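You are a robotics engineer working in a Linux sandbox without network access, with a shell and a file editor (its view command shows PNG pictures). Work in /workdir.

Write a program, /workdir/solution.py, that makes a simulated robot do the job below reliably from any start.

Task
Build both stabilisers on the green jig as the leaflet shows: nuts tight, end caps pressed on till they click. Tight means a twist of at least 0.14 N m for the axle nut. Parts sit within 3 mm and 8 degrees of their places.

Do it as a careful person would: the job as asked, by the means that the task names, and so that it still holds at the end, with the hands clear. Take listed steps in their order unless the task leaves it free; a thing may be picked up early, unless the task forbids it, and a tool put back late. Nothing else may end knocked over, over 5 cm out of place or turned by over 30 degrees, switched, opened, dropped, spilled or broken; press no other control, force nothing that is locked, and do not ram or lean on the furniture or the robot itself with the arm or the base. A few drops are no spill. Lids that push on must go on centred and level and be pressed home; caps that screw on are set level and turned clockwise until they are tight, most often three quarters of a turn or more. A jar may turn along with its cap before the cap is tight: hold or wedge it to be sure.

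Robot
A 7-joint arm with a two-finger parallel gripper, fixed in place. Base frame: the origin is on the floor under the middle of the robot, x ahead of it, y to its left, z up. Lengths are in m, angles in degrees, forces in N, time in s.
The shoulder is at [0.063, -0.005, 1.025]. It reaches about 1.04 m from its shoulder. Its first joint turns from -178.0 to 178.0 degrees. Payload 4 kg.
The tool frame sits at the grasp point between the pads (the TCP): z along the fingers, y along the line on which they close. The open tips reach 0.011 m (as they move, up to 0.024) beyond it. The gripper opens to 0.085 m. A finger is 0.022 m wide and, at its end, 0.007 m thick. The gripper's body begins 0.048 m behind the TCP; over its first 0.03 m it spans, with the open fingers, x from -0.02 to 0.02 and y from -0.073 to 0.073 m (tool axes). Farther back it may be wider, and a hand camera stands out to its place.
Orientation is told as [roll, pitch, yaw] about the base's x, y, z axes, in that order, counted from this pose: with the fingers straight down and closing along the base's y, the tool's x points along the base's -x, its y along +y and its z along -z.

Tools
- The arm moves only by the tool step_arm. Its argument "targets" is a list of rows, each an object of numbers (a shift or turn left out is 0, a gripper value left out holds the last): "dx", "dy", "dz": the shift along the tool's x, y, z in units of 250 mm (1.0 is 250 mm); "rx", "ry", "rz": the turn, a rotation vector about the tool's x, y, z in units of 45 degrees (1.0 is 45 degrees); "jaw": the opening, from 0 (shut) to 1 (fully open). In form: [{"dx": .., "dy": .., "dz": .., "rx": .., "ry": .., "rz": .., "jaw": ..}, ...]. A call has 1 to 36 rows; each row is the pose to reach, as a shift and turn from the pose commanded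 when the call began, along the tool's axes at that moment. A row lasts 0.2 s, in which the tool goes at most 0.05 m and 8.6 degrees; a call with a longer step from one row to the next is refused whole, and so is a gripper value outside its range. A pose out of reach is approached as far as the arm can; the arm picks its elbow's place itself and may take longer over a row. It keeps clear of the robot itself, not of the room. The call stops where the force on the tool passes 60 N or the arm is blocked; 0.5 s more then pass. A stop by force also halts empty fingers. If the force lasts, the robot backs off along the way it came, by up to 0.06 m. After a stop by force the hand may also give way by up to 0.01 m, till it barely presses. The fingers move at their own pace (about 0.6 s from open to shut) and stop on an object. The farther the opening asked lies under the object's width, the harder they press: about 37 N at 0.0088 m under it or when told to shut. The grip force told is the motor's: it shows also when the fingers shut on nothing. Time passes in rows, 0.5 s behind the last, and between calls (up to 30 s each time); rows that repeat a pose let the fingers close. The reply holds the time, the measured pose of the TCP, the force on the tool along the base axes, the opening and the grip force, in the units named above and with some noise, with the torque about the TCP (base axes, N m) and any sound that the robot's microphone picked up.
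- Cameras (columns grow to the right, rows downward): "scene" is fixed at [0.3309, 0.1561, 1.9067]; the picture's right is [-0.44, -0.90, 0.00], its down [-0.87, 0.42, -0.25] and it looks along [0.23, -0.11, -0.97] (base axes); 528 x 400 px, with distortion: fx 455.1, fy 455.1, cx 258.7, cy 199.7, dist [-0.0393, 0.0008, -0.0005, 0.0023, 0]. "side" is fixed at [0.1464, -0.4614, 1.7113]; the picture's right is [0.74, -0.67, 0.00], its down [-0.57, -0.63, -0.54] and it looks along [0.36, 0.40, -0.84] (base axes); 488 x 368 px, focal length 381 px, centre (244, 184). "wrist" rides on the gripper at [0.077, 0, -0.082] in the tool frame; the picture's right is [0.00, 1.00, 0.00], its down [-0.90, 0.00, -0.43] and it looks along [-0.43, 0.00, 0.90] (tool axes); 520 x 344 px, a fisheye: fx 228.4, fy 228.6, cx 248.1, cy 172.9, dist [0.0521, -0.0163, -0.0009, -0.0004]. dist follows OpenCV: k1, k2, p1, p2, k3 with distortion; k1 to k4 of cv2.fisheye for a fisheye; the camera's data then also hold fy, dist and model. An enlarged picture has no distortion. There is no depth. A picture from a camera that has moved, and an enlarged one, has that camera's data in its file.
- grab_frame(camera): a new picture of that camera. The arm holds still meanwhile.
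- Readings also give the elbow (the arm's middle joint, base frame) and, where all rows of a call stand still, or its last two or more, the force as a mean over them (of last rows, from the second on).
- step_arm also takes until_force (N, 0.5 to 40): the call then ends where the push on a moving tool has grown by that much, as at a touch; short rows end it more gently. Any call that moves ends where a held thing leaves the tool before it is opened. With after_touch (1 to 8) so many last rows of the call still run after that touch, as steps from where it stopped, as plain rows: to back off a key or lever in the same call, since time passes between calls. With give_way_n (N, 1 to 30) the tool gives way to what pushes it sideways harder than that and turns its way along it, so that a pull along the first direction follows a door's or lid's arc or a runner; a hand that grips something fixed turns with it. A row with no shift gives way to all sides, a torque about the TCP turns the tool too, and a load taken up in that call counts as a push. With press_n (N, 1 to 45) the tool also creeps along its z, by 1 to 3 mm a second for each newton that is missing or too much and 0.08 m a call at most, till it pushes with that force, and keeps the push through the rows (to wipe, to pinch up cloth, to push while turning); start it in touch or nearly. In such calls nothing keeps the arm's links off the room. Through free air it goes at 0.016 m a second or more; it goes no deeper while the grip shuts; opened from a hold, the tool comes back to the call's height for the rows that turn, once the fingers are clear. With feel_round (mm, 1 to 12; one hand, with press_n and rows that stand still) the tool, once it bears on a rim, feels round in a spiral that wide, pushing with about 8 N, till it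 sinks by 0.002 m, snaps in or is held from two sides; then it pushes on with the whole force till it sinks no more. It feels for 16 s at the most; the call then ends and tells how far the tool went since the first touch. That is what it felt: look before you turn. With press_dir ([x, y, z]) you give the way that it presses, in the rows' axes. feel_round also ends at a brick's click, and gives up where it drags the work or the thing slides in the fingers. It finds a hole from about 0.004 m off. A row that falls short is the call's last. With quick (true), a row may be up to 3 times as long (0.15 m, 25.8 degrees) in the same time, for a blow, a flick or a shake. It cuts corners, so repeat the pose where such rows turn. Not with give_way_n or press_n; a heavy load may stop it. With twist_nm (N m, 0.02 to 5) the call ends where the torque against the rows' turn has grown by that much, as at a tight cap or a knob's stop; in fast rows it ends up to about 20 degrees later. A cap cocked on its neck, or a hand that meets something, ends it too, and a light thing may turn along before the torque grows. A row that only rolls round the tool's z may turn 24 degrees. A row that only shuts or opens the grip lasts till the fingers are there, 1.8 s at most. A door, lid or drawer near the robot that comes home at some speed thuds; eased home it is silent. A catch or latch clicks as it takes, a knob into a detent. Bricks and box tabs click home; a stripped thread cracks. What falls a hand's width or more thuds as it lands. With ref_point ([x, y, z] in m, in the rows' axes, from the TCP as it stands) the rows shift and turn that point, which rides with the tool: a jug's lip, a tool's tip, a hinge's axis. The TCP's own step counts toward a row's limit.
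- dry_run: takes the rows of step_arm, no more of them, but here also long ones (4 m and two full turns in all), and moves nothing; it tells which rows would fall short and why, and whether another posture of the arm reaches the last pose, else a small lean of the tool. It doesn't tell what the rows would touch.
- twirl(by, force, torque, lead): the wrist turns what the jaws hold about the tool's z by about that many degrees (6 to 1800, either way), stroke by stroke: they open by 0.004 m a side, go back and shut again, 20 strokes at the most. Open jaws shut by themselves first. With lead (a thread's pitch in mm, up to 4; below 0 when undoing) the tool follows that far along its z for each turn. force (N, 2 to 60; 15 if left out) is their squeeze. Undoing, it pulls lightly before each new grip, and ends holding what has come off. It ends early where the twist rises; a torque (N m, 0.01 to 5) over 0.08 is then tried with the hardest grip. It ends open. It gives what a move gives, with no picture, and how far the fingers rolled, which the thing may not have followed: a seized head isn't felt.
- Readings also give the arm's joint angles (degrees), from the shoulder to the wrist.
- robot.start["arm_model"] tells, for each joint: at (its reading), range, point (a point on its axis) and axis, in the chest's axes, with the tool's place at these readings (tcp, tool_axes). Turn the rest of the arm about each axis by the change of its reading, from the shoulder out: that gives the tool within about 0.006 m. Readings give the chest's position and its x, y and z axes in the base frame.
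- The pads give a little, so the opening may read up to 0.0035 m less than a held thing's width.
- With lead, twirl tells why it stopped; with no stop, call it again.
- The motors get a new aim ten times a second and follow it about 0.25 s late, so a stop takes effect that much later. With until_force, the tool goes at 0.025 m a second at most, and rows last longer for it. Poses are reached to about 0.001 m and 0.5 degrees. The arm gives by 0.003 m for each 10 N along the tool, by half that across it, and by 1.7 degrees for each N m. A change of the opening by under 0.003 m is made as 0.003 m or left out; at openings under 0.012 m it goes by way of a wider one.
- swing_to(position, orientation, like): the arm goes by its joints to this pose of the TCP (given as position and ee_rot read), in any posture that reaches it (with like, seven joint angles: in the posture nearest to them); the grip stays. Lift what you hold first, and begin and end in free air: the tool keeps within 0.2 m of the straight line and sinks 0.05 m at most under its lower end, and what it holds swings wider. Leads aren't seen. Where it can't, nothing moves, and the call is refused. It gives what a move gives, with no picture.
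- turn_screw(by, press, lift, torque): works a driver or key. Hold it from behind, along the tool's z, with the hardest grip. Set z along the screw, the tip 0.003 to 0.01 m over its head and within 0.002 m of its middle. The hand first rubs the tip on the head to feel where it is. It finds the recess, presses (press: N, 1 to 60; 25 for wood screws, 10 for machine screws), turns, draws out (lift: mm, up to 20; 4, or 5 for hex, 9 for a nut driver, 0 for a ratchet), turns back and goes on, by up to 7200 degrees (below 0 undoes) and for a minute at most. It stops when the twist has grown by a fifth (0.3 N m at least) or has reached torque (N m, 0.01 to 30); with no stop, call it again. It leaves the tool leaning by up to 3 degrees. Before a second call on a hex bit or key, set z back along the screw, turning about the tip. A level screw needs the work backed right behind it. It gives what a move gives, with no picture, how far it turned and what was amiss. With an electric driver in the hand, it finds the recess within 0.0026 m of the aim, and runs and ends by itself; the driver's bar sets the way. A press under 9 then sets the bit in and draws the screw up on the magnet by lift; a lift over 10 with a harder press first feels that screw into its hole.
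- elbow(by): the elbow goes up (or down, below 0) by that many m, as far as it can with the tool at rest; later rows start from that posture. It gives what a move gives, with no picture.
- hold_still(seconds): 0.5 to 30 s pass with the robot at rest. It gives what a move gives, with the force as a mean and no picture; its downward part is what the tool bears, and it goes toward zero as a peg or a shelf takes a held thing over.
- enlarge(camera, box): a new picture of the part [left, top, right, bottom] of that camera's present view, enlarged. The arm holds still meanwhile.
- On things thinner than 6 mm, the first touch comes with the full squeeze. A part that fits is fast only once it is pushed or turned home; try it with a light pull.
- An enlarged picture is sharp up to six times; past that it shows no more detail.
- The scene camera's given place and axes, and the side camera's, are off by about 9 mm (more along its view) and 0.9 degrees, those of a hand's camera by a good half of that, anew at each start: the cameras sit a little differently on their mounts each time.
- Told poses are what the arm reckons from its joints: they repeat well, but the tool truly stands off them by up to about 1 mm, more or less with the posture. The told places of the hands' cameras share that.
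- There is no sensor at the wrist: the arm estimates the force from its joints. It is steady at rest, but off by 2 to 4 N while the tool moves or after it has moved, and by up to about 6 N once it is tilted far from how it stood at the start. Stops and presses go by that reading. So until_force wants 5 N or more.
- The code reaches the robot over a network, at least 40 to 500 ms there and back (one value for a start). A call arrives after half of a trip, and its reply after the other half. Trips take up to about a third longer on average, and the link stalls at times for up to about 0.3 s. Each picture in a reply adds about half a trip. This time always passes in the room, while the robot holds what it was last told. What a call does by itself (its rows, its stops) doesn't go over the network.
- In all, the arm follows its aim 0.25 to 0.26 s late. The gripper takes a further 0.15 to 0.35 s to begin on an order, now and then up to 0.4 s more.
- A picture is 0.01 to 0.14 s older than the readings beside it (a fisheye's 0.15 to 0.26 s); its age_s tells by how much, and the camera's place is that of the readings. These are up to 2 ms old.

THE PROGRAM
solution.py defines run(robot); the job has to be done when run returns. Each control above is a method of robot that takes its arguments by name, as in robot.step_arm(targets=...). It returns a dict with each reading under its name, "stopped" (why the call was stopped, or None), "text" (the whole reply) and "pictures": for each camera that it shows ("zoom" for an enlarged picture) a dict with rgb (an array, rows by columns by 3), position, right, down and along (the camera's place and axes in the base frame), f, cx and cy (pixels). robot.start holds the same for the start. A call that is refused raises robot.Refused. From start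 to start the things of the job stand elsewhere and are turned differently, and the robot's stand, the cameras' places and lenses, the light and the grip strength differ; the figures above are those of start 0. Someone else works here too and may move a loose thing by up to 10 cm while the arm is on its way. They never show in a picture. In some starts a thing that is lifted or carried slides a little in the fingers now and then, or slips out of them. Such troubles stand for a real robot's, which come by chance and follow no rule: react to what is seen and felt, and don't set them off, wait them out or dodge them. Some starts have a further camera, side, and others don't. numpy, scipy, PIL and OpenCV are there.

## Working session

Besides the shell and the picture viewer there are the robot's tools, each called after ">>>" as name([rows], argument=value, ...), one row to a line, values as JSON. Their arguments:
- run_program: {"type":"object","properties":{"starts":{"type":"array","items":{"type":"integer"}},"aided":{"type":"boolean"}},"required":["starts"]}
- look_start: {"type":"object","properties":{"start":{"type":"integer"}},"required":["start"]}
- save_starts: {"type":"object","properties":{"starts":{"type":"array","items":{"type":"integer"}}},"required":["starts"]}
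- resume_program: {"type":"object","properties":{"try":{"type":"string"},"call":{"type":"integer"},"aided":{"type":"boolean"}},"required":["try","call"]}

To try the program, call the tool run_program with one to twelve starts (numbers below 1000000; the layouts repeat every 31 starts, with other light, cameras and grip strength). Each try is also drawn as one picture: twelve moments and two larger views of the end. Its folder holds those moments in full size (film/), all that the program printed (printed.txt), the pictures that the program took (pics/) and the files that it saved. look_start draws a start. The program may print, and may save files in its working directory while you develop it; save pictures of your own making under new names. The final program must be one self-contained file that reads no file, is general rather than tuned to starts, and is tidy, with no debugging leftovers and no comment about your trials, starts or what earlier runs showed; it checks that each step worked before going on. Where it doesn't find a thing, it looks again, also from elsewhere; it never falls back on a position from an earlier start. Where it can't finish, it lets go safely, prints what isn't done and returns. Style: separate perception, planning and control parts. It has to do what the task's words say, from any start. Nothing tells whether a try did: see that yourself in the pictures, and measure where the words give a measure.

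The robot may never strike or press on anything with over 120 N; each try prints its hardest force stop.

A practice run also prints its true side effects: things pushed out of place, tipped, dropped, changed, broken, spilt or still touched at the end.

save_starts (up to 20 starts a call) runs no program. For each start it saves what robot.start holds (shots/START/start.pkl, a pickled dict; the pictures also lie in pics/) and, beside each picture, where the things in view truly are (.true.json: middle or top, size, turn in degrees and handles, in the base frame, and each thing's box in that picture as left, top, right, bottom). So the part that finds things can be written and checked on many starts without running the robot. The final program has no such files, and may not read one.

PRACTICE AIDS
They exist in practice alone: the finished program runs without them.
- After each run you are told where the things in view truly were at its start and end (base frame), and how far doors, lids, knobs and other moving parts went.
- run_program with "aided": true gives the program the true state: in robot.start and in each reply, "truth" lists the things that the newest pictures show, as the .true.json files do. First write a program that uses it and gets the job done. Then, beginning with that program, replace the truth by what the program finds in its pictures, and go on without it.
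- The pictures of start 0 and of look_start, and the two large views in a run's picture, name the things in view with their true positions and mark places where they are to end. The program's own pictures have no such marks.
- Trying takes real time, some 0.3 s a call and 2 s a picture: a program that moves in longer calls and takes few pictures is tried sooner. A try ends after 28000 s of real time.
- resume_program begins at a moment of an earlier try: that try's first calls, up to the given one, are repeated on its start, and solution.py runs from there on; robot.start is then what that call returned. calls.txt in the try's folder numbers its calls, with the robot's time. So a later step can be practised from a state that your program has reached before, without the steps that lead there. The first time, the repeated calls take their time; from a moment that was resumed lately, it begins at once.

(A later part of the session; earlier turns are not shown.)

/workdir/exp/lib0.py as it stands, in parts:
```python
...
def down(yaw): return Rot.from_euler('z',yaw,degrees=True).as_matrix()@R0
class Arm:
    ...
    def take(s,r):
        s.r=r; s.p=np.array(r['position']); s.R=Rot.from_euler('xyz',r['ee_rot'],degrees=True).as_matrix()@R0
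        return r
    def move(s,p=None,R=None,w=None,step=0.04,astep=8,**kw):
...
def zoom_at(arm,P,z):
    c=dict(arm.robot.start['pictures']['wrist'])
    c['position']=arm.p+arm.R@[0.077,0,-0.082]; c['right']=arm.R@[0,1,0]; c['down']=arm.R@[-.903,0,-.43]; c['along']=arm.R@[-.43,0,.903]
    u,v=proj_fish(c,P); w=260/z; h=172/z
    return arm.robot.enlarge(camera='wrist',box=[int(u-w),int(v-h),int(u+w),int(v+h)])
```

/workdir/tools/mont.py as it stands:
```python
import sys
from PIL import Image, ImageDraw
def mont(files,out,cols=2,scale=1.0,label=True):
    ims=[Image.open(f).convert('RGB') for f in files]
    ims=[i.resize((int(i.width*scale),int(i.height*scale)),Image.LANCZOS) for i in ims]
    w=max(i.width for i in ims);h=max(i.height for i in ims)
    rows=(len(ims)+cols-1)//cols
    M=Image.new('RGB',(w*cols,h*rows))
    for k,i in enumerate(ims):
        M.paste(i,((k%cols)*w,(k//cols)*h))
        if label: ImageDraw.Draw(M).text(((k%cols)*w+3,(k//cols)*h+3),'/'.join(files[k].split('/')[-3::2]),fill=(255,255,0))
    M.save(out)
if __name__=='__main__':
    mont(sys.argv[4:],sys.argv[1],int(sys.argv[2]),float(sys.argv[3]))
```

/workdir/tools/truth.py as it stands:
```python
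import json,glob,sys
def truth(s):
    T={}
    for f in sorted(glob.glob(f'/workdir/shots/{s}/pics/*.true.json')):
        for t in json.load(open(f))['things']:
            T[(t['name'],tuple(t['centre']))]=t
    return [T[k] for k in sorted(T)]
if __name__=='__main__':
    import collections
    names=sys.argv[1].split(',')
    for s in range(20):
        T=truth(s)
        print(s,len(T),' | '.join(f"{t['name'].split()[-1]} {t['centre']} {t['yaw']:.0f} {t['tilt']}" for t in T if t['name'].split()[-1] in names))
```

```bash
cd /workdir; ls runs; cat runs/004_start0/printed.txt | grep -v chest
```

```text
002_start0
003_start0
004_start0
004_start12
004_start17
004_start3
[0.61   0.0212 0.9027] [0.6097, 0.0215, 0.9052] [0.2, -0.1, -90.1] [6.8, 39.1, 8.3, 76.8, -5.6, 64.3, 92.0] None
[ 0.61   -0.0046  0.8485] [0.6113, -0.0052, 0.8487] [0.0, -0.1, -90.0] [4.3, 43.3, 8.7, 80.2, -6.9, 56.9, 95.8] None
[0.6164 0.0014 0.8666] [0.6152, 0.0009, 0.8663] [0.1, 0.0, -134.8] [11.5, 43.3, 20.9, 78.6, -16.2, 61.0, 57.3] None
[ 0.619  -0.005   0.8666] [0.6188, -0.0048, 0.8661] [0.0, 0.0, -180.0] [16.0, 45.3, 31.0, 77.9, -24.2, 63.4, 18.3] None
[ 0.6164 -0.0114  0.8666] [0.6165, -0.0114, 0.8665] [0.1, -0.2, 134.8] [20.7, 47.6, 42.0, 78.4, -32.7, 66.6, -20.2] None
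[ 0.61   -0.014   0.8666] [0.6102, -0.0139, 0.8672] [-0.2, -0.1, 90.1] [25.5, 49.9, 52.5, 80.7, -40.7, 69.1, -58.5] None
[ 0.61   -0.057   0.9569] [0.6099, -0.0572, 0.9568] [0.2, 0.2, 90.1] [21.2, 45.0, 55.8, 71.7, -36.0, 81.2, -58.4] None
[ 0.61   -0.0548  0.8536] [0.6112, -0.0542, 0.8537] [-0.1, -25.2, 89.7] [1.7, 53.5, 41.3, 75.0, -54.3, 82.7, -41.8] None
[0.61   0.0285 0.8612] [0.6093, 0.0279, 0.8615] [-0.1, 25.1, 90.1] [46.2, 60.9, 65.6, 77.6, -29.9, 68.3, -77.4] None
[ 0.5769 -0.005   0.9112] [0.5768, -0.005, 0.9106] [0.0, 24.9, -179.9] [12.1, 23.1, 17.5, 112.4, -21.6, 21.8, 21.1] None
[ 0.5616 -0.005   0.9847] [0.5617, -0.005, 0.984] [0.1, 0.4, -179.8] [8.5, 28.8, 14.9, 80.5, -7.5, 71.3, 7.1] None
[ 0.61   -0.0385  0.8612] [0.6091, -0.0385, 0.861] [-0.1, 25.0, -90.3] [-26.6, 48.9, -17.9, 74.7, -12.1, 64.5, 109.4] None
[0.61   0.0448 0.8536] [0.6097, 0.0457, 0.8544] [-0.3, -24.7, -89.9] [22.0, 48.2, 8.7, 74.8, 18.8, 65.8, 65.2] None
[ 0.61   -0.0046  0.8485] [0.61, -0.0048, 0.8485] [0.0, -0.1, -89.7] [-3.3, 43.4, -4.7, 80.3, 4.0, 56.5, 87.9] None
51.57113718986511
0.085
0.0499
0.0199
0.0
[0.61, -0.0049, 0.8485] [0.0, -0.1, -89.8] [-0.5, 0.8, -0.3] [-0.44, 0.83, -0.36]
[0.61, -0.005, 0.8485] [0.0, -0.1, -89.8] [-0.5, 0.9, -0.3] [-0.42, 0.79, -0.35]
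[0.6101, -0.005, 0.8485] [0.0, -0.1, -89.8] [-0.4, 0.8, -0.4] [-0.4, 0.8, -0.34]
t: 49.7
position: [0.6094, 0.0702, 0.7857]
ee_rot: [0.0, -0.1, -89.7]
wrist_force: [-0.9, 0.3, 1.1]
moment: [-0.11, -0.05, -0.03]
grip_width: 0.0
finger_force: 26.5
joint angles: [4.7, 49.1, -4.5, 82.0, 4.6, 49.1, 79.6]
elbow: [0.377, 0.0211, 1.3009]
joints allow a turn about the tool's z of: [300.0, -130.0]
stopped in row 10: the force on the tool changed by as much as was asked; the commanded pose now lies on the row's line, as far along as the tool got
[0.6099, 0.0702, 0.7857] [0.0, -0.1, -89.7] [-1.8, 0.5, 2.8] [-2.08, 0.65, 2.75]
[0.6099, 0.0702, 0.7857] [0.0, -0.1, -89.7] [-2.1, 0.4, 4.5] [-2.16, 0.43, 4.48]
[0.6099, 0.0702, 0.7856] [0.0, -0.1, -89.7] [-2.8, 0.3, 6.2] [-2.84, 0.3, 6.21]
[0.6099, 0.0702, 0.7856] [0.0, -0.1, -89.7] [-3.4, 0.3, 7.8] [-3.44, 0.27, 7.86]
[0.6099, 0.0702, 0.7856] [0.0, -0.1, -89.7] [-2.8, 0.4, 6.3] [-2.8, 0.35, 6.22]
[0.6099, 0.0702, 0.7857] [0.0, -0.1, -89.7] [-2.2, 0.5, 4.5] [-2.13, 0.45, 4.5]
[0.6099, 0.0702, 0.7857] [0.0, -0.1, -89.7] [-1.4, 0.6, 2.9] [-1.44, 0.52, 2.92]
[0.6099, 0.0702, 0.7857] [0.0, -0.1, -89.8] [-0.4, 0.6, 0.7] [-0.54, 0.61, 0.85]
[0.61, 0.0704, 0.7865] [0.0, -0.1, -89.8] [-0.4, 0.4, -0.1] [-0.37, 0.45, -0.09]
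[0.6098, 0.0702, 0.7878] [0.0, -0.1, -89.8] [-0.8, 0.5, -0.6] [-0.8, 0.48, -0.51]
[0.6099, 0.0702, 0.7886] [0.0, -0.1, -89.8] [-1.0, 0.7, -0.4] [-1.05, 0.63, -0.48]
[0.61, 0.0703, 0.7898] [0.0, -0.1, -89.7] [-0.9, 0.4, -0.6] [-0.9, 0.36, -0.57]
[0.61, 0.0703, 0.7897] [0.0, -0.1, -89.7] [-0.8, 0.3, -0.6]
[0.6104, 0.0714, 0.7897] [0.0, -0.1, -89.7] [-0.8, 0.3, -0.3]
[0.6103, 0.0713, 0.7896] [0.0, -0.1, -89.8] [-0.8, 0.3, -0.3]
[0.6103, 0.0713, 0.7897] [0.0, -0.1, -89.8] [-0.8, 0.2, -0.3]
[0.6103, 0.0713, 0.7896] [0.0, -0.1, -89.7] [-0.9, 0.2, -0.3]
[0.6103, 0.0713, 0.7896] [0.0, -0.1, -89.8] [-0.8, 0.2, -0.3]
[0.6103, 0.0713, 0.7896] [0.0, -0.1, -89.8] [-0.8, 0.2, -0.3]
[0.6103, 0.0713, 0.7896] [0.0, -0.1, -89.8] [-0.8, 0.3, -0.3]
[0.6103, 0.0713, 0.7896] [0.0, -0.1, -89.7] [-0.9, 0.2, -0.3]
[0.6096, 0.0703, 0.7893] [0.0, -0.1, -89.7] [-0.8, 0.3, -0.3]
90.73696780204773
```

```bash
cd /workdir
P=runs/004_start; python3 tools/mont.py tmp/a.png 7 0.5 $(ls ${P}0/pics/*zoom.png) $(ls ${P}17/pics/*zoom.png | tail -8)  $(ls ${P}12/pics/*zoom.png | tail -7) $(ls ${P}3/pics/*zoom.png | head -7)
```

```text
(no output)
```

View /workdir/tmp/a.png

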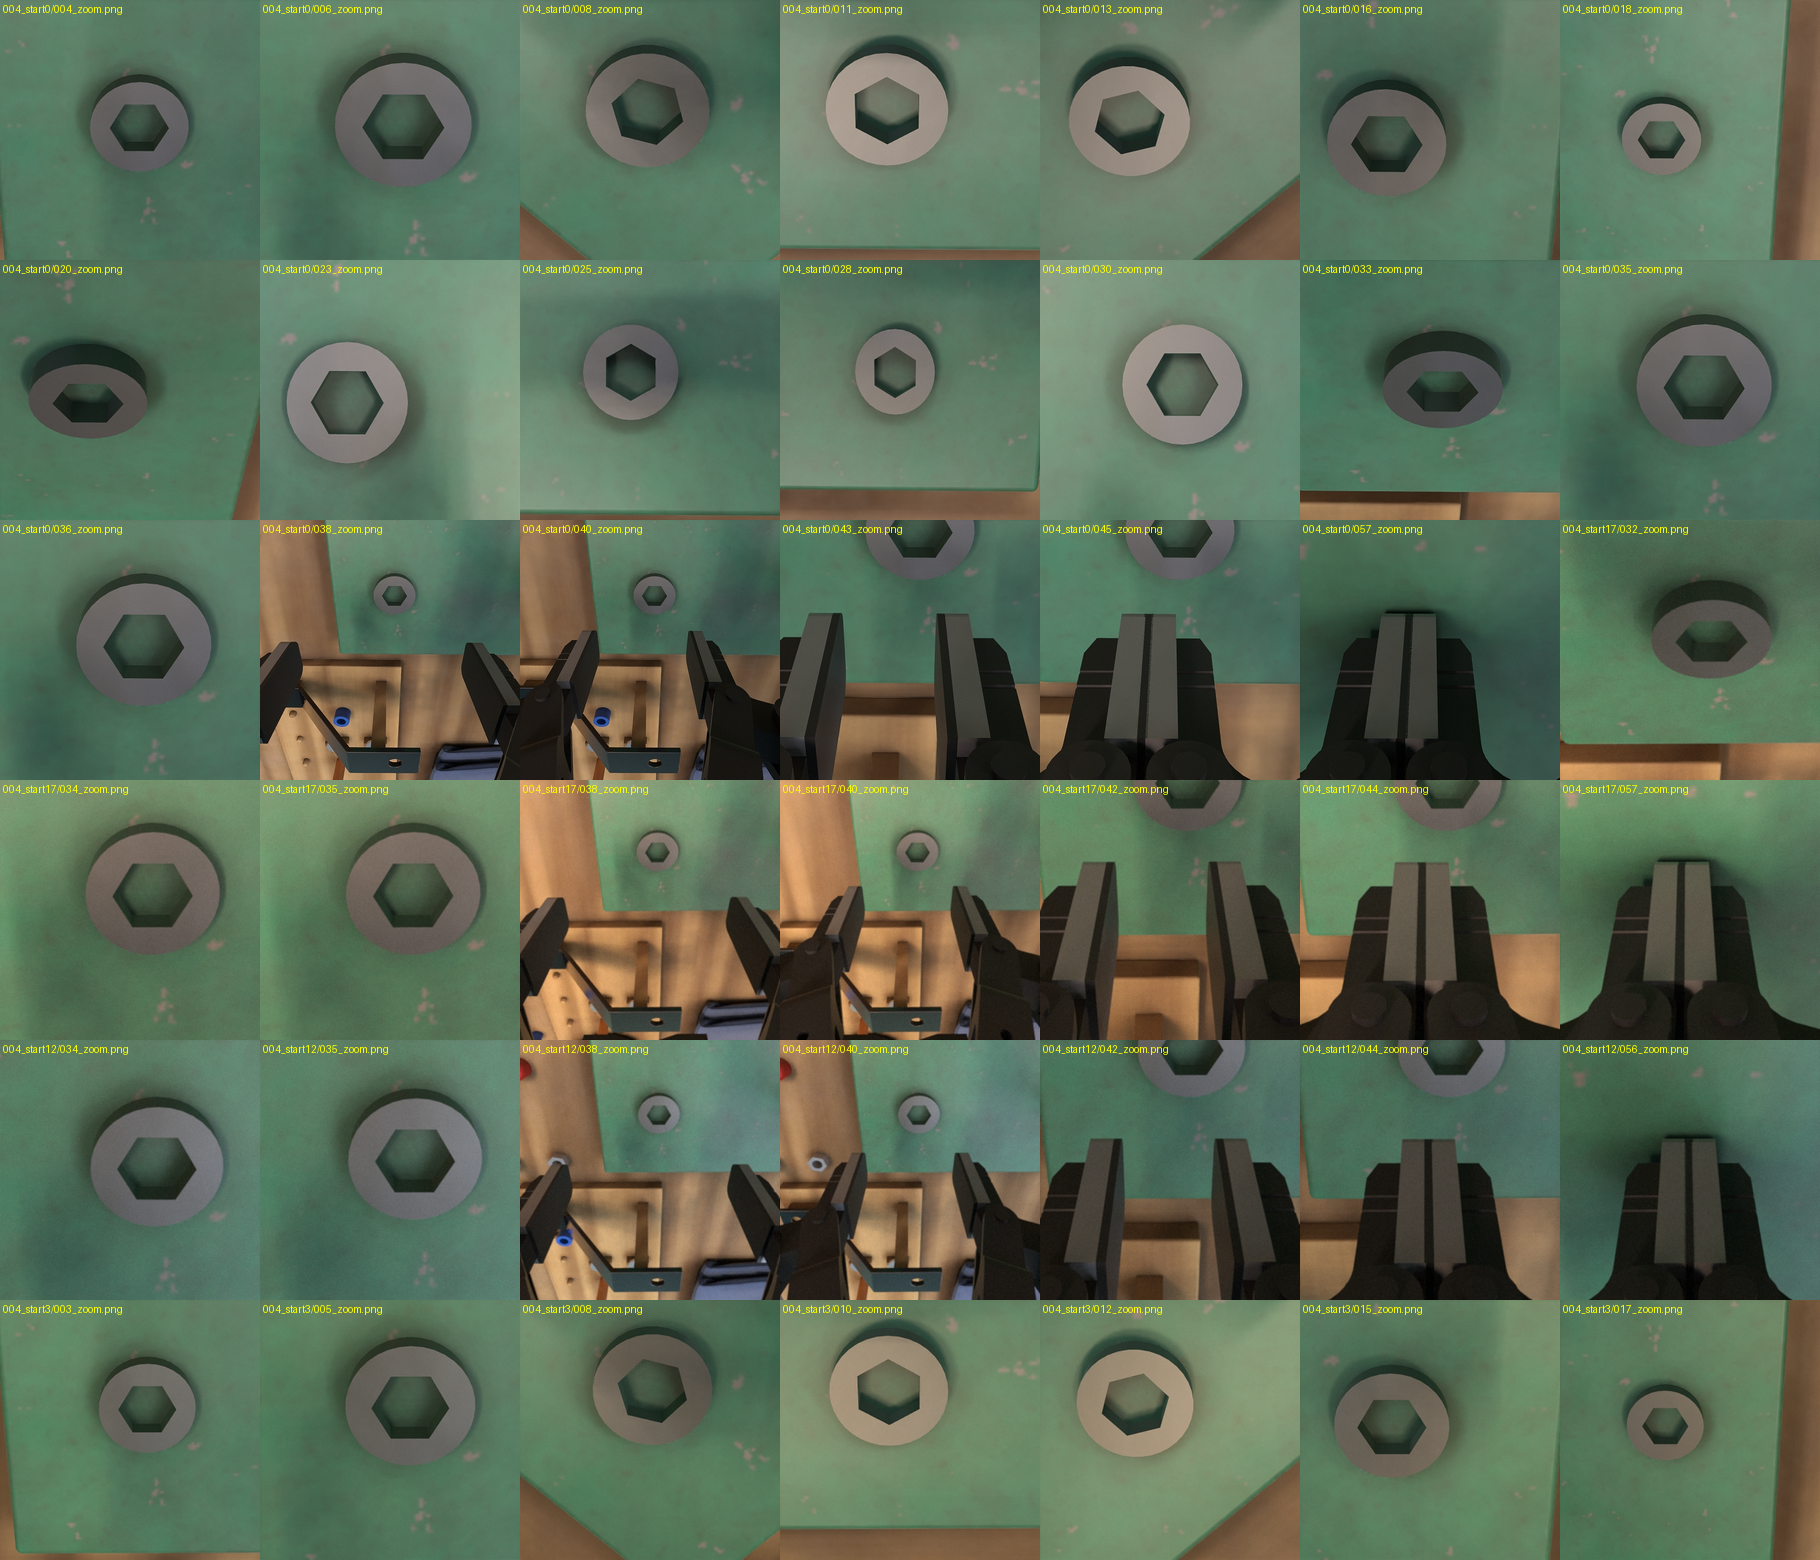

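```bash
cd /workdir && cat > tmp/cal.py <<'EOF'
import numpy as np, cv2, json, glob
from scipy.spatial.transform import Rotation as Rot
from scipy.optimize import least_squares
np.set_printoptions(precision=3,suppress=True,linewidth=150)
for s in (0,3,17,12):
    fs=sorted(glob.glob(f'runs/004_start{s}/pics/*zoom.png'))[:15]
    D=[]
    for f in fs:
        im=cv2.imread(f).astype(np.float32); c=json.load(open(f[:-3]+'json'))
        b=cv2.GaussianBlur(im,(0,0),1)
        m=((b[...,2]-b[...,1])/(b[...,2]+b[...,1]+1)>-0.03).astype(np.uint8)
        cs,_=cv2.findContours(m,cv2.RETR_EXTERNAL,cv2.CHAIN_APPROX_NONE)
        cs=[k for k in cs if len(k)>200 and k.min()>0 and k.max()<519]
        k=max(cs,key=cv2.contourArea)[:,0].astype(float)
        D.append((c,k[::len(k)//60]))
    def res(x,ret=False,fit_f=False):
        out=[];cen=[]
        for c,k in D:
            R=np.array([c['right'],c['down'],c['along']]).T
            p=c['position']+R@x[:3]/1000; R=R@Rot.from_rotvec(x[3:6],degrees=True).as_matrix()
            f=c['f']*(1+x[10]/100*fit_f)
            d=np.c_[(k[:,0]+.5-c['cx'])/f,(k[:,1]+.5-c['cy'])/f,np.ones(len(k))]@R.T
            q=(p+d*((x[8]/1000-p[2])/d[:,2:]))[:,:2]*1000-x[6:8]
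            r=np.linalg.norm(q,axis=1)
            out.append(r-x[9])
            if ret: cen.append(np.linalg.lstsq(np.c_[q/r[:,None],np.ones(len(r))],r-x[9],rcond=None)[0])
        return np.array(cen) if ret else np.concatenate(out)
    c=D[1][0];P=(np.array(c['position'])+0.18*np.array(c['along']))*1000
    for ff in (False,True):
        o=least_squares(res,np.r_[np.zeros(6),P,17,0],kwargs=dict(fit_f=ff))
        print(s,o.x,np.sqrt(np.mean(o.fun**2)))
        if not ff: print(res(o.x,True).T)
    import pickle
    d=pickle.load(open(f'shots/{s}/start.pkl','rb')); w=d['pictures']['wrist']
    Rt=Rot.from_euler('xyz',d['ee_rot'],degrees=True).as_matrix()@np.diag([-1,1,-1.])
    print(Rt.T@(w['position']-d['position'])*1000, Rt.T@w['along'],Rt.T@w['right'])
EOF
python3 tmp/cal.py
```

```text
0 [  2.493  -1.733   7.51   -0.218   0.594  -0.563 616.879  -2.135 768.225  17.052   0.   ] 0.5153061786263071
[[ 0.315 -0.3    0.185  0.168 -0.32   0.238 -0.3   -0.021 -0.006 -0.044 -0.125 -0.362  0.461  0.131  0.031]
 [-0.064  0.132 -0.041  0.369 -0.666 -0.323 -0.024 -0.302  0.645  0.826  0.061  0.405 -0.513 -0.285 -0.07 ]
 [-0.189 -0.138 -0.056  0.38   0.541 -0.126 -0.134 -0.182 -0.076 -0.092  0.043  0.04  -0.115 -0.109 -0.112]]
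0 [  2.406  -1.796  11.732  -0.242   0.627  -0.565 616.843  -2.147 768.234  16.968  -1.639] 0.5122427965404502
[ 77.3   0.4 -81. ] [-0.43  -0.     0.903] [0.    1.    0.001]
3 [  1.893   2.236  -0.454  -0.653   0.322   0.384 472.894 400.012 768.282  17.123   0.   ] 0.659081995093213
[[ 0.204  0.566  0.219 -0.507  0.425  0.426 -0.124 -0.033  0.475 -1.303 -0.085  0.272 -0.455 -0.101  0.146]
 [ 0.496 -0.208  0.194  0.27  -1.048  0.083 -0.479  1.384 -0.93   0.515 -0.207 -0.605  0.948 -0.005 -0.1  ]
 [-0.171 -0.088 -0.036  0.363  0.5   -0.028 -0.13  -0.024 -0.019 -0.148 -0.016 -0.018 -0.262 -0.158 -0.12 ]]
3 [  1.793   2.055   5.302  -0.713   0.357   0.38  472.872 399.963 768.291  17.018  -2.186] 0.6549877702940731
[ 77.5   0.  -81.1] [-0.43  -0.     0.903] [0. 1. 0.]Traceback (most recent call last):
  File "/workdir/tmp/cal.py", line 14, in <module>
    k=max(cs,key=cv2.contourArea)[:,0].astype(float)
      ~~~^^^^^^^^^^^^^^^^^^^^^^^^
ValueError: max() iterable argument is empty
```

```bash
cd /workdir && cat > exp/e3.py <<'EOF'
LOG=open('log.txt','w')
def log(*a): print(*a,file=LOG,flush=True)
def view(a,P,yaw,dist,tilt=0,z=6,off=0):
    R=down(yaw)@Rot.from_euler('y',-tilt,degrees=True).as_matrix()
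    d=R@Rot.from_euler('y',off,degrees=True).apply([-.43,0,.903])
    p=np.array(P)-dist*d-R@[0.077,0,-0.082]
    r=a.move(p,R)
    o=[r['position']]
    for k in range(2):
        r=a.take(a.robot.hold_still(seconds=0.5)); o.append(r['position'])
    log('V',np.round((np.array(o)-p)*1000,1).tolist(),r['position'],r['ee_rot'],r['joint angles'],r['chest position'],r['chest axes'])
    zoom_at(a,P,z)
def run(robot):
    a=Arm(robot); T=robot.start['truth']
    j=[t for t in T if 'jig' in t['name']][0]; y0=j['yaw']+90
    J=Rot.from_euler('z',j['yaw'],degrees=True).as_matrix()
    S=np.array([*j['centre'][:2],0.768])+J@[0.072,-0.048,0]
    a.move([*a.p[:2],1.0],down(y0-90))
    for yaw,dist,tilt,off in [(-90,.24,0,0),(-90,.18,0,0),(-135,.2,0,0),(-180,.2,0,0),(-225,.2,0,0),(-270,.2,0,0),(-270,.3,0,0),(-270,.2,25,0),(-270,.2,-25,0),(-180,.25,-25,0),(-180,.3,0,20),(-90,.2,-25,0),(-90,.2,25,0),(-90,.18,0,0)]:
        view(a,S,y0+yaw,dist,tilt,off=off)
    zoom_at(a,S,6)
    rng=np.random.default_rng(0); cum=np.zeros(3); p0=a.p.copy(); R=a.R.copy()
    pats={'none':[[0,0,0]],
      'diag':[[3,3,-3],[3,3,-3],[2,2,-2],[1,1,-1],[.5,.5,-.5],[0,0,0]],
      'dither':[[3,0,-2],[0,2.5,1],[-2,0,-1],[0,-1.6,1],[1.2,0,-.5],[0,.8,.5],[-.5,0,0],[0,-.3,0],[0,0,0]],
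      'kick':[[2,2,-2],[0,0,0]]}
    for name,pat in pats.items():
        E=[]
        for k in range(10):
            d=np.r_[rng.uniform(-1,1,2),0]; cum+=d
            rows=[dict(zip(['dx','dy','dz'],map(float,(d+q)/250))) for q in pat]
            a.take(robot.step_arm(targets=rows)); e=R.T@(a.p-p0)*1000-cum
            a.take(robot.hold_still(seconds=1.0)); e2=R.T@(a.p-p0)*1000-cum
            E.append(np.r_[e,e2-e])
        log(name); log(np.round(np.array(E).T,1))
    for k in range(12):
        a.take(robot.hold_still(seconds=1.0)); log(np.round(R.T@(a.p-p0)*1000-cum,1),a.r['wrist_force'])
EOF
cat exp/lib0.py exp/e3.py > solution.py
```

```text
(no output)
```

>>> run_program(starts=[0,3], aided=true)

```text
start 0: the program ran to its end; ended at 217 s after 150 calls; force stops 0; side effects: none; picture: runs/005_start0/film.png
truly, at the start (base frame, m): stabiliser jig middle [0.665, 0.07, 0.818], turned -90.0 degrees; axle bolt middle [0.612, 0.305, 0.796], turned -22.0 degrees; brass bush middle [0.553, 0.413, 0.771], turned -93.0 degrees; stabiliser wheel middle [0.554, 0.526, 0.77], turned -173.0 degrees; wide washer middle [0.6, 0.358, 0.762], turned -93.0 degrees; wide washer middle [0.55, 0.361, 0.762], turned -93.0 degrees; spacer middle [0.426, 0.255, 0.746], turned 11.0 degrees; cranked bracket middle [0.554, 0.266, 0.796], turned -93.0 degrees; axle bolt middle [0.437, -0.128, 0.784], turned 107.0 degrees; brass bush middle [0.547, -0.271, 0.771], turned -90.0 degrees; stabiliser wheel middle [0.488, -0.437, 0.769], turned 63.0 degrees; wide washer middle [0.597, -0.22, 0.762], turned -90.0 degrees; wide washer middle [0.547, -0.219, 0.762], turned -90.0 degrees; spacer middle [0.559, -0.168, 0.758], turned -86.0 degrees;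 cranked bracket middle [0.557, -0.124, 0.796], turned -90.0 degrees; axle nut middle [0.469, 0.2, 0.745], turned 56.0 degrees
truly, at the end (base frame, m): stabiliser jig middle [0.665, 0.07, 0.818], turned -90.0 degrees; axle bolt middle [0.612, 0.305, 0.796], turned -22.0 degrees; brass bush middle [0.553, 0.413, 0.771], turned -93.0 degrees; stabiliser wheel middle [0.554, 0.526, 0.77], turned -173.0 degrees; wide washer middle [0.6, 0.358, 0.762], turned -93.0 degrees; wide washer middle [0.55, 0.361, 0.762], turned -93.0 degrees; spacer middle [0.426, 0.255, 0.746], turned 11.0 degrees; cranked bracket middle [0.554, 0.266, 0.796], turned -93.0 degrees; axle bolt middle [0.437, -0.128, 0.784], turned 107.0 degrees; brass bush middle [0.547, -0.271, 0.771], turned -90.0 degrees; stabiliser wheel middle [0.488, -0.437, 0.769], turned 63.0 degrees; wide washer middle [0.597, -0.22, 0.762], turned -90.0 degrees; wide washer middle [0.547, -0.219, 0.762], turned -90.0 degrees; spacer middle [0.559, -0.168, 0.758], turned -86.0 degrees; cranked bracket middle [0.557, -0.124, 0.796], turned -90.0 degrees; axle nut middle [0.469, 0.2, 0.745], turned 56.0 degrees

start 3: the program ran to its end; ended at 211 s after 150 calls; force stops 0; side effects: none; picture: runs/005_start3/film.png
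truly, at the start (base frame, m): stabiliser jig middle [0.456, 0.484, 0.818], turned -45.0 degrees; axle bolt middle [0.067, 0.644, 0.796], turned 57.0 degrees; brass bush middle [0.115, 0.66, 0.771], turned -46.0 degrees; stabiliser wheel middle [-0.024, 0.697, 0.77], turned -118.0 degrees; wide washer middle [0.188, 0.658, 0.762], turned -46.0 degrees; wide washer middle [0.152, 0.623, 0.762], turned -46.0 degrees; spacer middle [0.198, 0.605, 0.758], turned 54.0 degrees; cranked bracket middle [0.225, 0.561, 0.796], turned -46.0 degrees; axle bolt middle [0.755, 0.03, 0.784], turned -66.0 degrees; brass bush middle [0.627, 0.171, 0.771], turned -43.0 degrees; stabiliser wheel middle [0.636, 0.054, 0.77], turned 41.0 degrees; wide washer middle [0.624, 0.243, 0.762], turned -43.0 degrees; wide washer middle [0.59, 0.207, 0.762], turned -43.0 degrees; spacer middle [0.452, 0.164, 0.746], turned 12.0 degrees; cranked bracket middle [0.527, 0.278, 0.796], turned -43.0 degrees; axle nut middle [0.135, 0.468, 0.745], turned -4.0 degrees
truly, at the end (base frame, m): stabiliser jig middle [0.456, 0.484, 0.818], turned -45.0 degrees; axle bolt middle [0.067, 0.644, 0.796], turned 57.0 degrees; brass bush middle [0.115, 0.66, 0.771], turned -46.0 degrees; stabiliser wheel middle [-0.024, 0.697, 0.77], turned -118.0 degrees; wide washer middle [0.152, 0.623, 0.762], turned -46.0 degrees; spacer middle [0.198, 0.605, 0.758], turned 54.0 degrees; cranked bracket middle [0.225, 0.561, 0.796], turned -46.0 degrees; axle bolt middle [0.755, 0.03, 0.784], turned -66.0 degrees; brass bush middle [0.627, 0.171, 0.771], turned -43.0 degrees; stabiliser wheel middle [0.636, 0.054, 0.77], turned 41.0 degrees; wide washer middle [0.624, 0.243, 0.762], turned -43.0 degrees; wide washer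 middle [0.59, 0.207, 0.762], turned -43.0 degrees; spacer middle [0.452, 0.164, 0.746], turned 12.0 degrees; cranked bracket middle [0.527, 0.278, 0.796], turned -43.0 degrees; axle nut middle [0.135, 0.468, 0.745], turned -4.0 degrees; end cap middle [0.257, 0.45, 0.749], turned 37.0 degrees
```

```bash
cd /workdir; cut -c1-250 runs/005_start0/log.txt; grep -v ^V runs/005_start3/log.txt; sed -i 's/004_start/005_start/; s/(0,3,17,12)/(0,3)/' tmp/cal.py; python3 tmp/cal.py
```

```text
V [[0.4, -0.6, 1.7], [0.2, -0.7, 1.5], [0.1, -0.7, 1.4]] [0.6171, 0.0235, 0.9041] [0.2, -0.1, -90.1] [7.6, 40.2, 9.6, 75.0, -6.7, 65.2, 92.4] [-0.0001, -0.0001, 1.0246] [[1.0, 0.0, 0.0], [0.0, 1.0, 0.0], [0.0, 0.0, 1.0]]
V [[-0.1, 0.2, 0.1], [-0.4, 0.1, 0.4], [-0.4, 0.1, 0.3]] [0.6166, -0.0015, 0.8488] [0.2, -0.1, -90.1] [4.6, 43.8, 8.6, 79.2, -6.9, 57.3, 95.3] [-0.0001, -0.0001, 1.0246] [[1.0, 0.0, 0.0], [0.0, 1.0, 0.0], [0.0, 0.0, 1.0]]
V [[0.8, 0.2, 0.8], [0.8, 0.1, 0.1], [0.9, 0.1, 0.2]] [0.6243, 0.0045, 0.8668] [-0.1, 0.0, -134.7] [10.5, 44.2, 19.1, 76.1, -15.0, 62.2, 55.8] [-0.0001, -0.0001, 1.0246] [[1.0, 0.0, 0.0], [0.0, 1.0, 0.0], [0.0, 0.0, 1.0]]
V [[-0.2, 0.0, -0.3], [-0.1, -0.1, -0.4], [-0.1, -0.1, -0.4]] [0.6259, -0.0021, 0.8662] [-0.1, 0.0, -179.9] [15.8, 46.0, 30.8, 76.1, -24.2, 64.3, 17.8] [-0.0001, -0.0001, 1.0246] [[1.0, 0.0, 0.0], [0.0, 1.0, 0.0], [0.0, 0.0, 1.0]]
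V [[-0.4, 0.1, 0.5], [-0.4, -0.4, 0.2], [-0.4, -0.4, 0.2]] [0.623, -0.0088, 0.8668] [0.1, -0.1, 134.9] [20.7, 48.3, 42.1, 76.9, -32.8, 67.2, -20.7] [-0.0001, -0.0001, 1.0246] [[1.0, 0.0, 0.0], [0.0, 1.0, 0.0], [0.0, 0.0, 1.0]]
V [[-0.1, 0.3, 0.0], [0.1, -0.1, 0.2], [0.1, 0.0, 0.2]] [0.6171, -0.011, 0.8668] [-0.1, 0.2, 90.1] [25.4, 50.7, 52.4, 78.9, -40.6, 69.9, -59.6] [-0.0001, -0.0001, 1.0246] [[1.0, 0.0, 0.0], [0.0, 1.0, 0.0], [0.0, 0.0, 1.0]]
V [[0.0, 1.1, -0.9], [-0.1, 1.1, -0.9], [-0.1, 1.1, -0.9]] [0.6169, -0.0529, 0.956] [-0.1, 0.1, 90.1] [21.1, 45.6, 55.6, 70.4, -36.5, 81.5, -59.2] [-0.0001, -0.0001, 1.0246] [[1.0, 0.0, 0.0], [0.0, 1.0, 0.0], [0.0, 0.0, 1.0]]
V [[-0.3, 0.1, 0.7], [-0.2, 0.1, 1.7], [-0.2, 0.0, 1.6]] [0.6168, -0.0518, 0.8552] [0.3, -25.3, 89.4] [1.2, 53.7, 40.0, 73.4, -53.5, 82.9, -43.6] [-0.0001, -0.0001, 1.0246] [[1.0, 0.0, 0.0], [0.0, 1.0, 0.0], [0.0, 0.0, 1.0]]
V [[-0.2, 0.5, -0.7], [-0.1, 0.2, -0.6], [-0.1, 0.1, -0.7]] [0.6169, 0.0316, 0.8605] [-0.2, 25.2, 90.0] [45.2, 60.9, 63.9, 75.4, -28.6, 68.8, -79.3] [-0.0001, -0.0001, 1.0246] [[1.0, 0.0, 0.0], [0.0, 1.0, 0.0], [0.0, 0.0, 1.0]]
V [[-0.2, -0.9, -0.2], [-0.3, 0.1, 0.0], [-0.3, 0.1, 0.0]] [0.5836, -0.0019, 0.9112] [0.0, 25.1, -179.9] [12.8, 23.8, 17.8, 111.4, -21.6, 22.0, 20.5] [-0.0001, -0.0001, 1.0246] [[1.0, 0.0, 0.0], [0.0, 1.0, 0.0], [0.0, 0.0, 1.0]]
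V [[0.2, -0.6, -0.1], [0.4, -0.5, -0.1], [0.4, -0.5, 0.0]] [0.569, -0.0025, 0.9847] [0.0, -0.1, -179.9] [8.5, 30.1, 14.8, 78.1, -7.6, 73.0, 6.8] [-0.0001, -0.0001, 1.0246] [[1.0, 0.0, 0.0], [0.0, 1.0, 0.0], [0.0, 0.0, 1.0]]
V [[-0.2, -0.1, 0.1], [-0.2, -0.2, -0.2], [-0.2, -0.2, -0.1]] [0.6168, -0.0357, 0.8611] [0.0, 25.2, -90.3] [-26.1, 49.7, -18.2, 73.1, -11.8, 65.1, 108.7] [-0.0001, -0.0001, 1.0246] [[1.0, 0.0, 0.0], [0.0, 1.0, 0.0], [0.0, 0.0, 1.0]]
V [[0.9, -0.6, 1.3], [-0.5, 0.3, -0.1], [-0.6, 0.2, -0.2]] [0.6164, 0.048, 0.8534] [-0.3, -25.1, -89.7] [22.3, 49.2, 9.0, 73.0, 18.8, 66.7, 65.4] [-0.0001, -0.0001, 1.0246] [[1.0, 0.0, 0.0], [0.0, 1.0, 0.0], [0.0, 0.0, 1.0]]
V [[0.1, -0.5, 0.3], [0.1, -0.3, 0.2], [0.1, -0.3, 0.2]] [0.6171, -0.0019, 0.8487] [0.3, -0.1, -90.0] [-2.8, 44.0, -4.5, 78.9, 3.8, 56.9, 87.5] [-0.0001, -0.0001, 1.0246] [[1.0, 0.0, 0.0], [0.0, 1.0, 0.0], [0.0, 0.0, 1.0]]
none
[[-0.3  0.   0.6 -0.4  0.5  0.2  0.1  0.9 -0.   0.4]
 [ 0.5  0.  -0.5  0.  -0.  -0.   0.1  0.1  0.1  0.2]
 [ 0.  -0.  -0.1 -0.2 -0.1  0.1 -0.   0.1 -0.  -0. ]
 [ 0.   0.1 -0.1  0.1 -0.3 -0.  -0.1 -0.2  0.   0. ]
 [ 0.  -0.  -0.   0.   0.5  0.1 -0.   0.   0.   0. ]
 [ 0.   0.1  0.  -0.   0.  -0.1  0.  -0.1  0.   0. ]]
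diag
[[ 0.1  0.8 -0.1 -0.2 -0.   0.1  0.4 -0.2  0.   0.9]
 [-0.   0.2  0.4  0.4  0.3  0.8  0.   0.1  0.2  0.1]
 [ 0.1 -0.1 -0.1 -0.   0.3  0.4 -0.4 -0.2  0.2  0.2]
 [ 0.1  0.   0.2  0.1  0.2  0.1  0.1  0.2  0.1  0. ]
 [ 0.   0.1  0.   0.  -0.   0.2 -0.   0.1  0.  -0. ]
 [-0.1  0.1 -0.  -0.   0.1  0.   0.9 -0.1 -0.   0.1]]
dither
[[ 0.2  0.2  0.7  0.1  0.  -0.1  0.4  0.6 -0.1  0.7]
 [ 0.1  0.4  0.5  0.4  0.2  0.3  0.   0.2  0.1  0.7]
 [ 0.2  0.3  0.3  0.1  0.1 -0.  -0.1  0.3 -0.3  0.2]
 [ 0.   0.  -0.1  0.   0.   0.   0.   0.   0.   0.3]
 [ 0.   0.  -0.   0.   0.   0.  -0.   0.   0.1 -0.1]
 [ 0.   0.   0.1  0.   0.   0.   0.1  0.   0.   0.1]]
kick
[[ 0.2  1.   0.4  1.2  0.3  0.8  0.8  0.6  0.5  0.1]
 [-0.3  0.  -0.2  0.2  0.6  0.2  0.   0.4 -0.3  0.2]
 [ 0.1  0.5  0.3  0.1 -0.2  0.5  0.3 -0.1  0.5  0.4]
 [ 0.1  0.1  0.4  0.   0.1  0.1 -0.   0.1  0.1 -0. ]
 [ 0.1  0.   0.4  0.   0.   0.1  0.1  0.1  0.1  0.1]
 [ 0.  -0.1  0.1  0.  -0.  -0.1 -0.2 -0.1 -0.1 -0.6]]
[ 0.1  0.3 -0.2] [-0.8, 0.4, -0.2]
[ 0.1  0.4 -0.2] [-0.8, 0.5, -0.1]
[ 0.1  0.4 -0.2] [-0.7, 0.4, -0.1]
[ 0.1  0.4 -0.2] [-0.7, 0.4, -0.1]
[ 0.1  0.4 -0.2] [-0.7, 0.4, -0.1]
[ 0.1  0.4 -0.2] [-0.6, 0.3, -0.2]
[ 0.1  0.4 -0.2] [-0.7, 0.4, -0.2]
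[ 0.1  0.4 -0.2] [-0.6, 0.4, -0.2]
[ 0.1  0.4 -0.2] [-0.6, 0.4, -0.1]
[ 0.1  0.4 -0.2] [-0.6, 0.3, -0.2]
[ 0.1  0.4 -0.2] [-0.6, 0.3, -0.2]
[ 0.1  0.4 -0.2] [-0.6, 0.4, -0.1]
none
[[ 0.1  0.1  0.5  0.2  0.7  0.4 -0.   0.2  0.4  0.5]
 [-0.7  0.2 -0.3 -0.8 -0.3 -0.  -0.  -0.6 -0.   0.1]
 [-0.1 -0.1  0.   0.  -0.1 -0.2 -0.2 -0.1  0.1  0.1]
 [-0.1  0.1 -0.1  0.  -0.1 -0.1 -0.  -0.1 -0.1  0.1]
 [ 0.1 -0.  -0.1  0.  -0.1 -0.1  0.   0.1  0.   0.1]
 [ 0.1  0.  -0.1  0.  -0.2  0.1  0.1 -0.  -0.   0. ]]
diag
[[ 0.3 -0.2  1.3  0.9  1.3  0.7  1.2  0.7  1.3  1.2]
 [ 0.3 -0.4  0.6 -0.4  0.5  0.3 -0.  -0.1  0.3  0.1]
 [-0.6  0.2 -1.1 -0.4 -0.9 -0.8 -0.7 -1.1 -1.2 -0.9]
 [ 0.1  0.1 -0.1  0.2  0.1  0.   0.1  0.1  0.1  0.1]
 [ 0.1 -0.  -0.1  0.1 -0.1  0.  -0.   0.1  0.1 -0. ]
 [ 0.   0.1  0.1  0.   0.1 -0.1  0.1  0.   0.1  0.5]]
dither
[[ 1.3  0.9  1.3  1.6  1.4  1.1  1.1  0.9  0.9  1.2]
 [ 0.2 -0.3  0.   0.3  0.5  0.1  0.1  0.2  0.2  0.4]
 [-0.8 -0.3 -0.4 -0.7 -0.6 -0.9 -0.9 -1.1 -1.  -0.4]
 [ 0.  -0.  -0.  -0.4 -0.  -0.1  0.1 -0.   0.1 -0.1]
 [ 0.   0.   0.   0.1  0.  -0.1 -0.1  0.  -0.1  0.1]
 [ 0.   0.1  0.1 -0.1  0.4  0.1  0.1  0.1  0.1 -0.1]]
kick
[[ 1.8  1.2  1.6  1.6  0.7  1.3  1.   1.2  1.7  1.2]
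 [ 0.   0.4  0.1  0.1  0.4 -0.2  0.   0.5 -0.2 -0.4]
 [-0.2 -0.3 -1.3 -0.3 -0.6 -1.1  0.  -0.9 -0.8 -0.3]
 [ 0.1  0.1 -0.   0.1  0.1  0.1  0.1 -0.  -0.3  0.1]
 [-0.  -0.  -0.1 -0.  -0.   0.1 -0.   0.   0.   0.2]
 [-0.1  0.1  0.5 -0.1 -0.1  0.  -0.2  0.1  0.2 -0.3]]
[ 1.3 -0.2 -0.6] [-0.3, -0.6, -0.5]
[ 1.2 -0.3 -0.6] [-0.2, -0.6, -0.4]
[ 1.3 -0.2 -0.6] [-0.2, -0.7, -0.7]
[ 1.2 -0.3 -0.6] [-0.4, -0.7, -0.4]
[ 1.3 -0.2 -0.6] [-0.2, -0.5, -0.4]
[ 1.3 -0.2 -0.6] [-0.2, -0.6, -0.5]
[ 1.3 -0.2 -0.6] [-0.2, -0.6, -0.5]
[ 1.3 -0.2 -0.6] [-0.4, -0.7, -0.4]
[ 1.3 -0.2 -0.6] [-0.3, -0.6, -0.5]
[ 1.3 -0.2 -0.6] [-0.2, -0.7, -0.4]
[ 1.3 -0.2 -0.6] [-0.3, -0.7, -0.5]
[ 1.3 -0.2 -0.6] [-0.2, -0.7, -0.4]
0 [  3.491  -0.411   6.844   0.077   0.321  -0.389 616.997  -2.145 768.797  17.04    0.   ] 0.45389005237290764
[[ 0.149 -0.084 -0.002  0.08  -0.754  0.143 -0.091  0.24   0.368 -0.335 -0.084 -0.209  0.575  0.078  0.083]
 [ 0.096 -0.099 -0.046  0.529 -0.291 -0.069 -0.085 -0.224 -0.024  0.264  0.04   0.2   -0.249  0.122  0.112]
 [-0.163 -0.166 -0.068  0.253  0.594 -0.09  -0.105 -0.191  0.045 -0.082  0.097  0.062 -0.137 -0.145 -0.138]]
0 [  3.448  -0.462   9.191   0.064   0.334  -0.39  616.998  -2.142 768.799  16.997  -0.92 ] 0.4529795422549591
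[ 77.3   0.4 -81. ] [-0.43  -0.     0.903] [0.    1.    0.001]
3 [  2.065   3.7    -0.514  -0.285   0.301   0.312 473.153 399.874 769.098  17.037   0.   ] 0.42776337410209153
[[ 0.21  -0.094 -0.114 -0.585 -0.096 -0.012  0.028  0.285  0.11  -0.242 -0.065 -0.134  0.45   0.145  0.138]
 [-0.199 -0.063 -0.022  0.444 -0.407 -0.094 -0.156 -0.075 -0.058 -0.06  -0.016  0.199  0.273  0.113  0.113]
 [-0.189 -0.173 -0.098  0.465  0.366 -0.052 -0.041 -0.163  0.056 -0.033  0.109  0.099 -0.176 -0.157 -0.163]]
3 [  2.057   3.672   0.228  -0.293   0.303   0.312 473.153 399.874 769.098  17.025  -0.285] 0.4276771397713796
[ 77.5   0.  -81.1] [-0.43  -0.     0.903] [0. 1. 0.]
```

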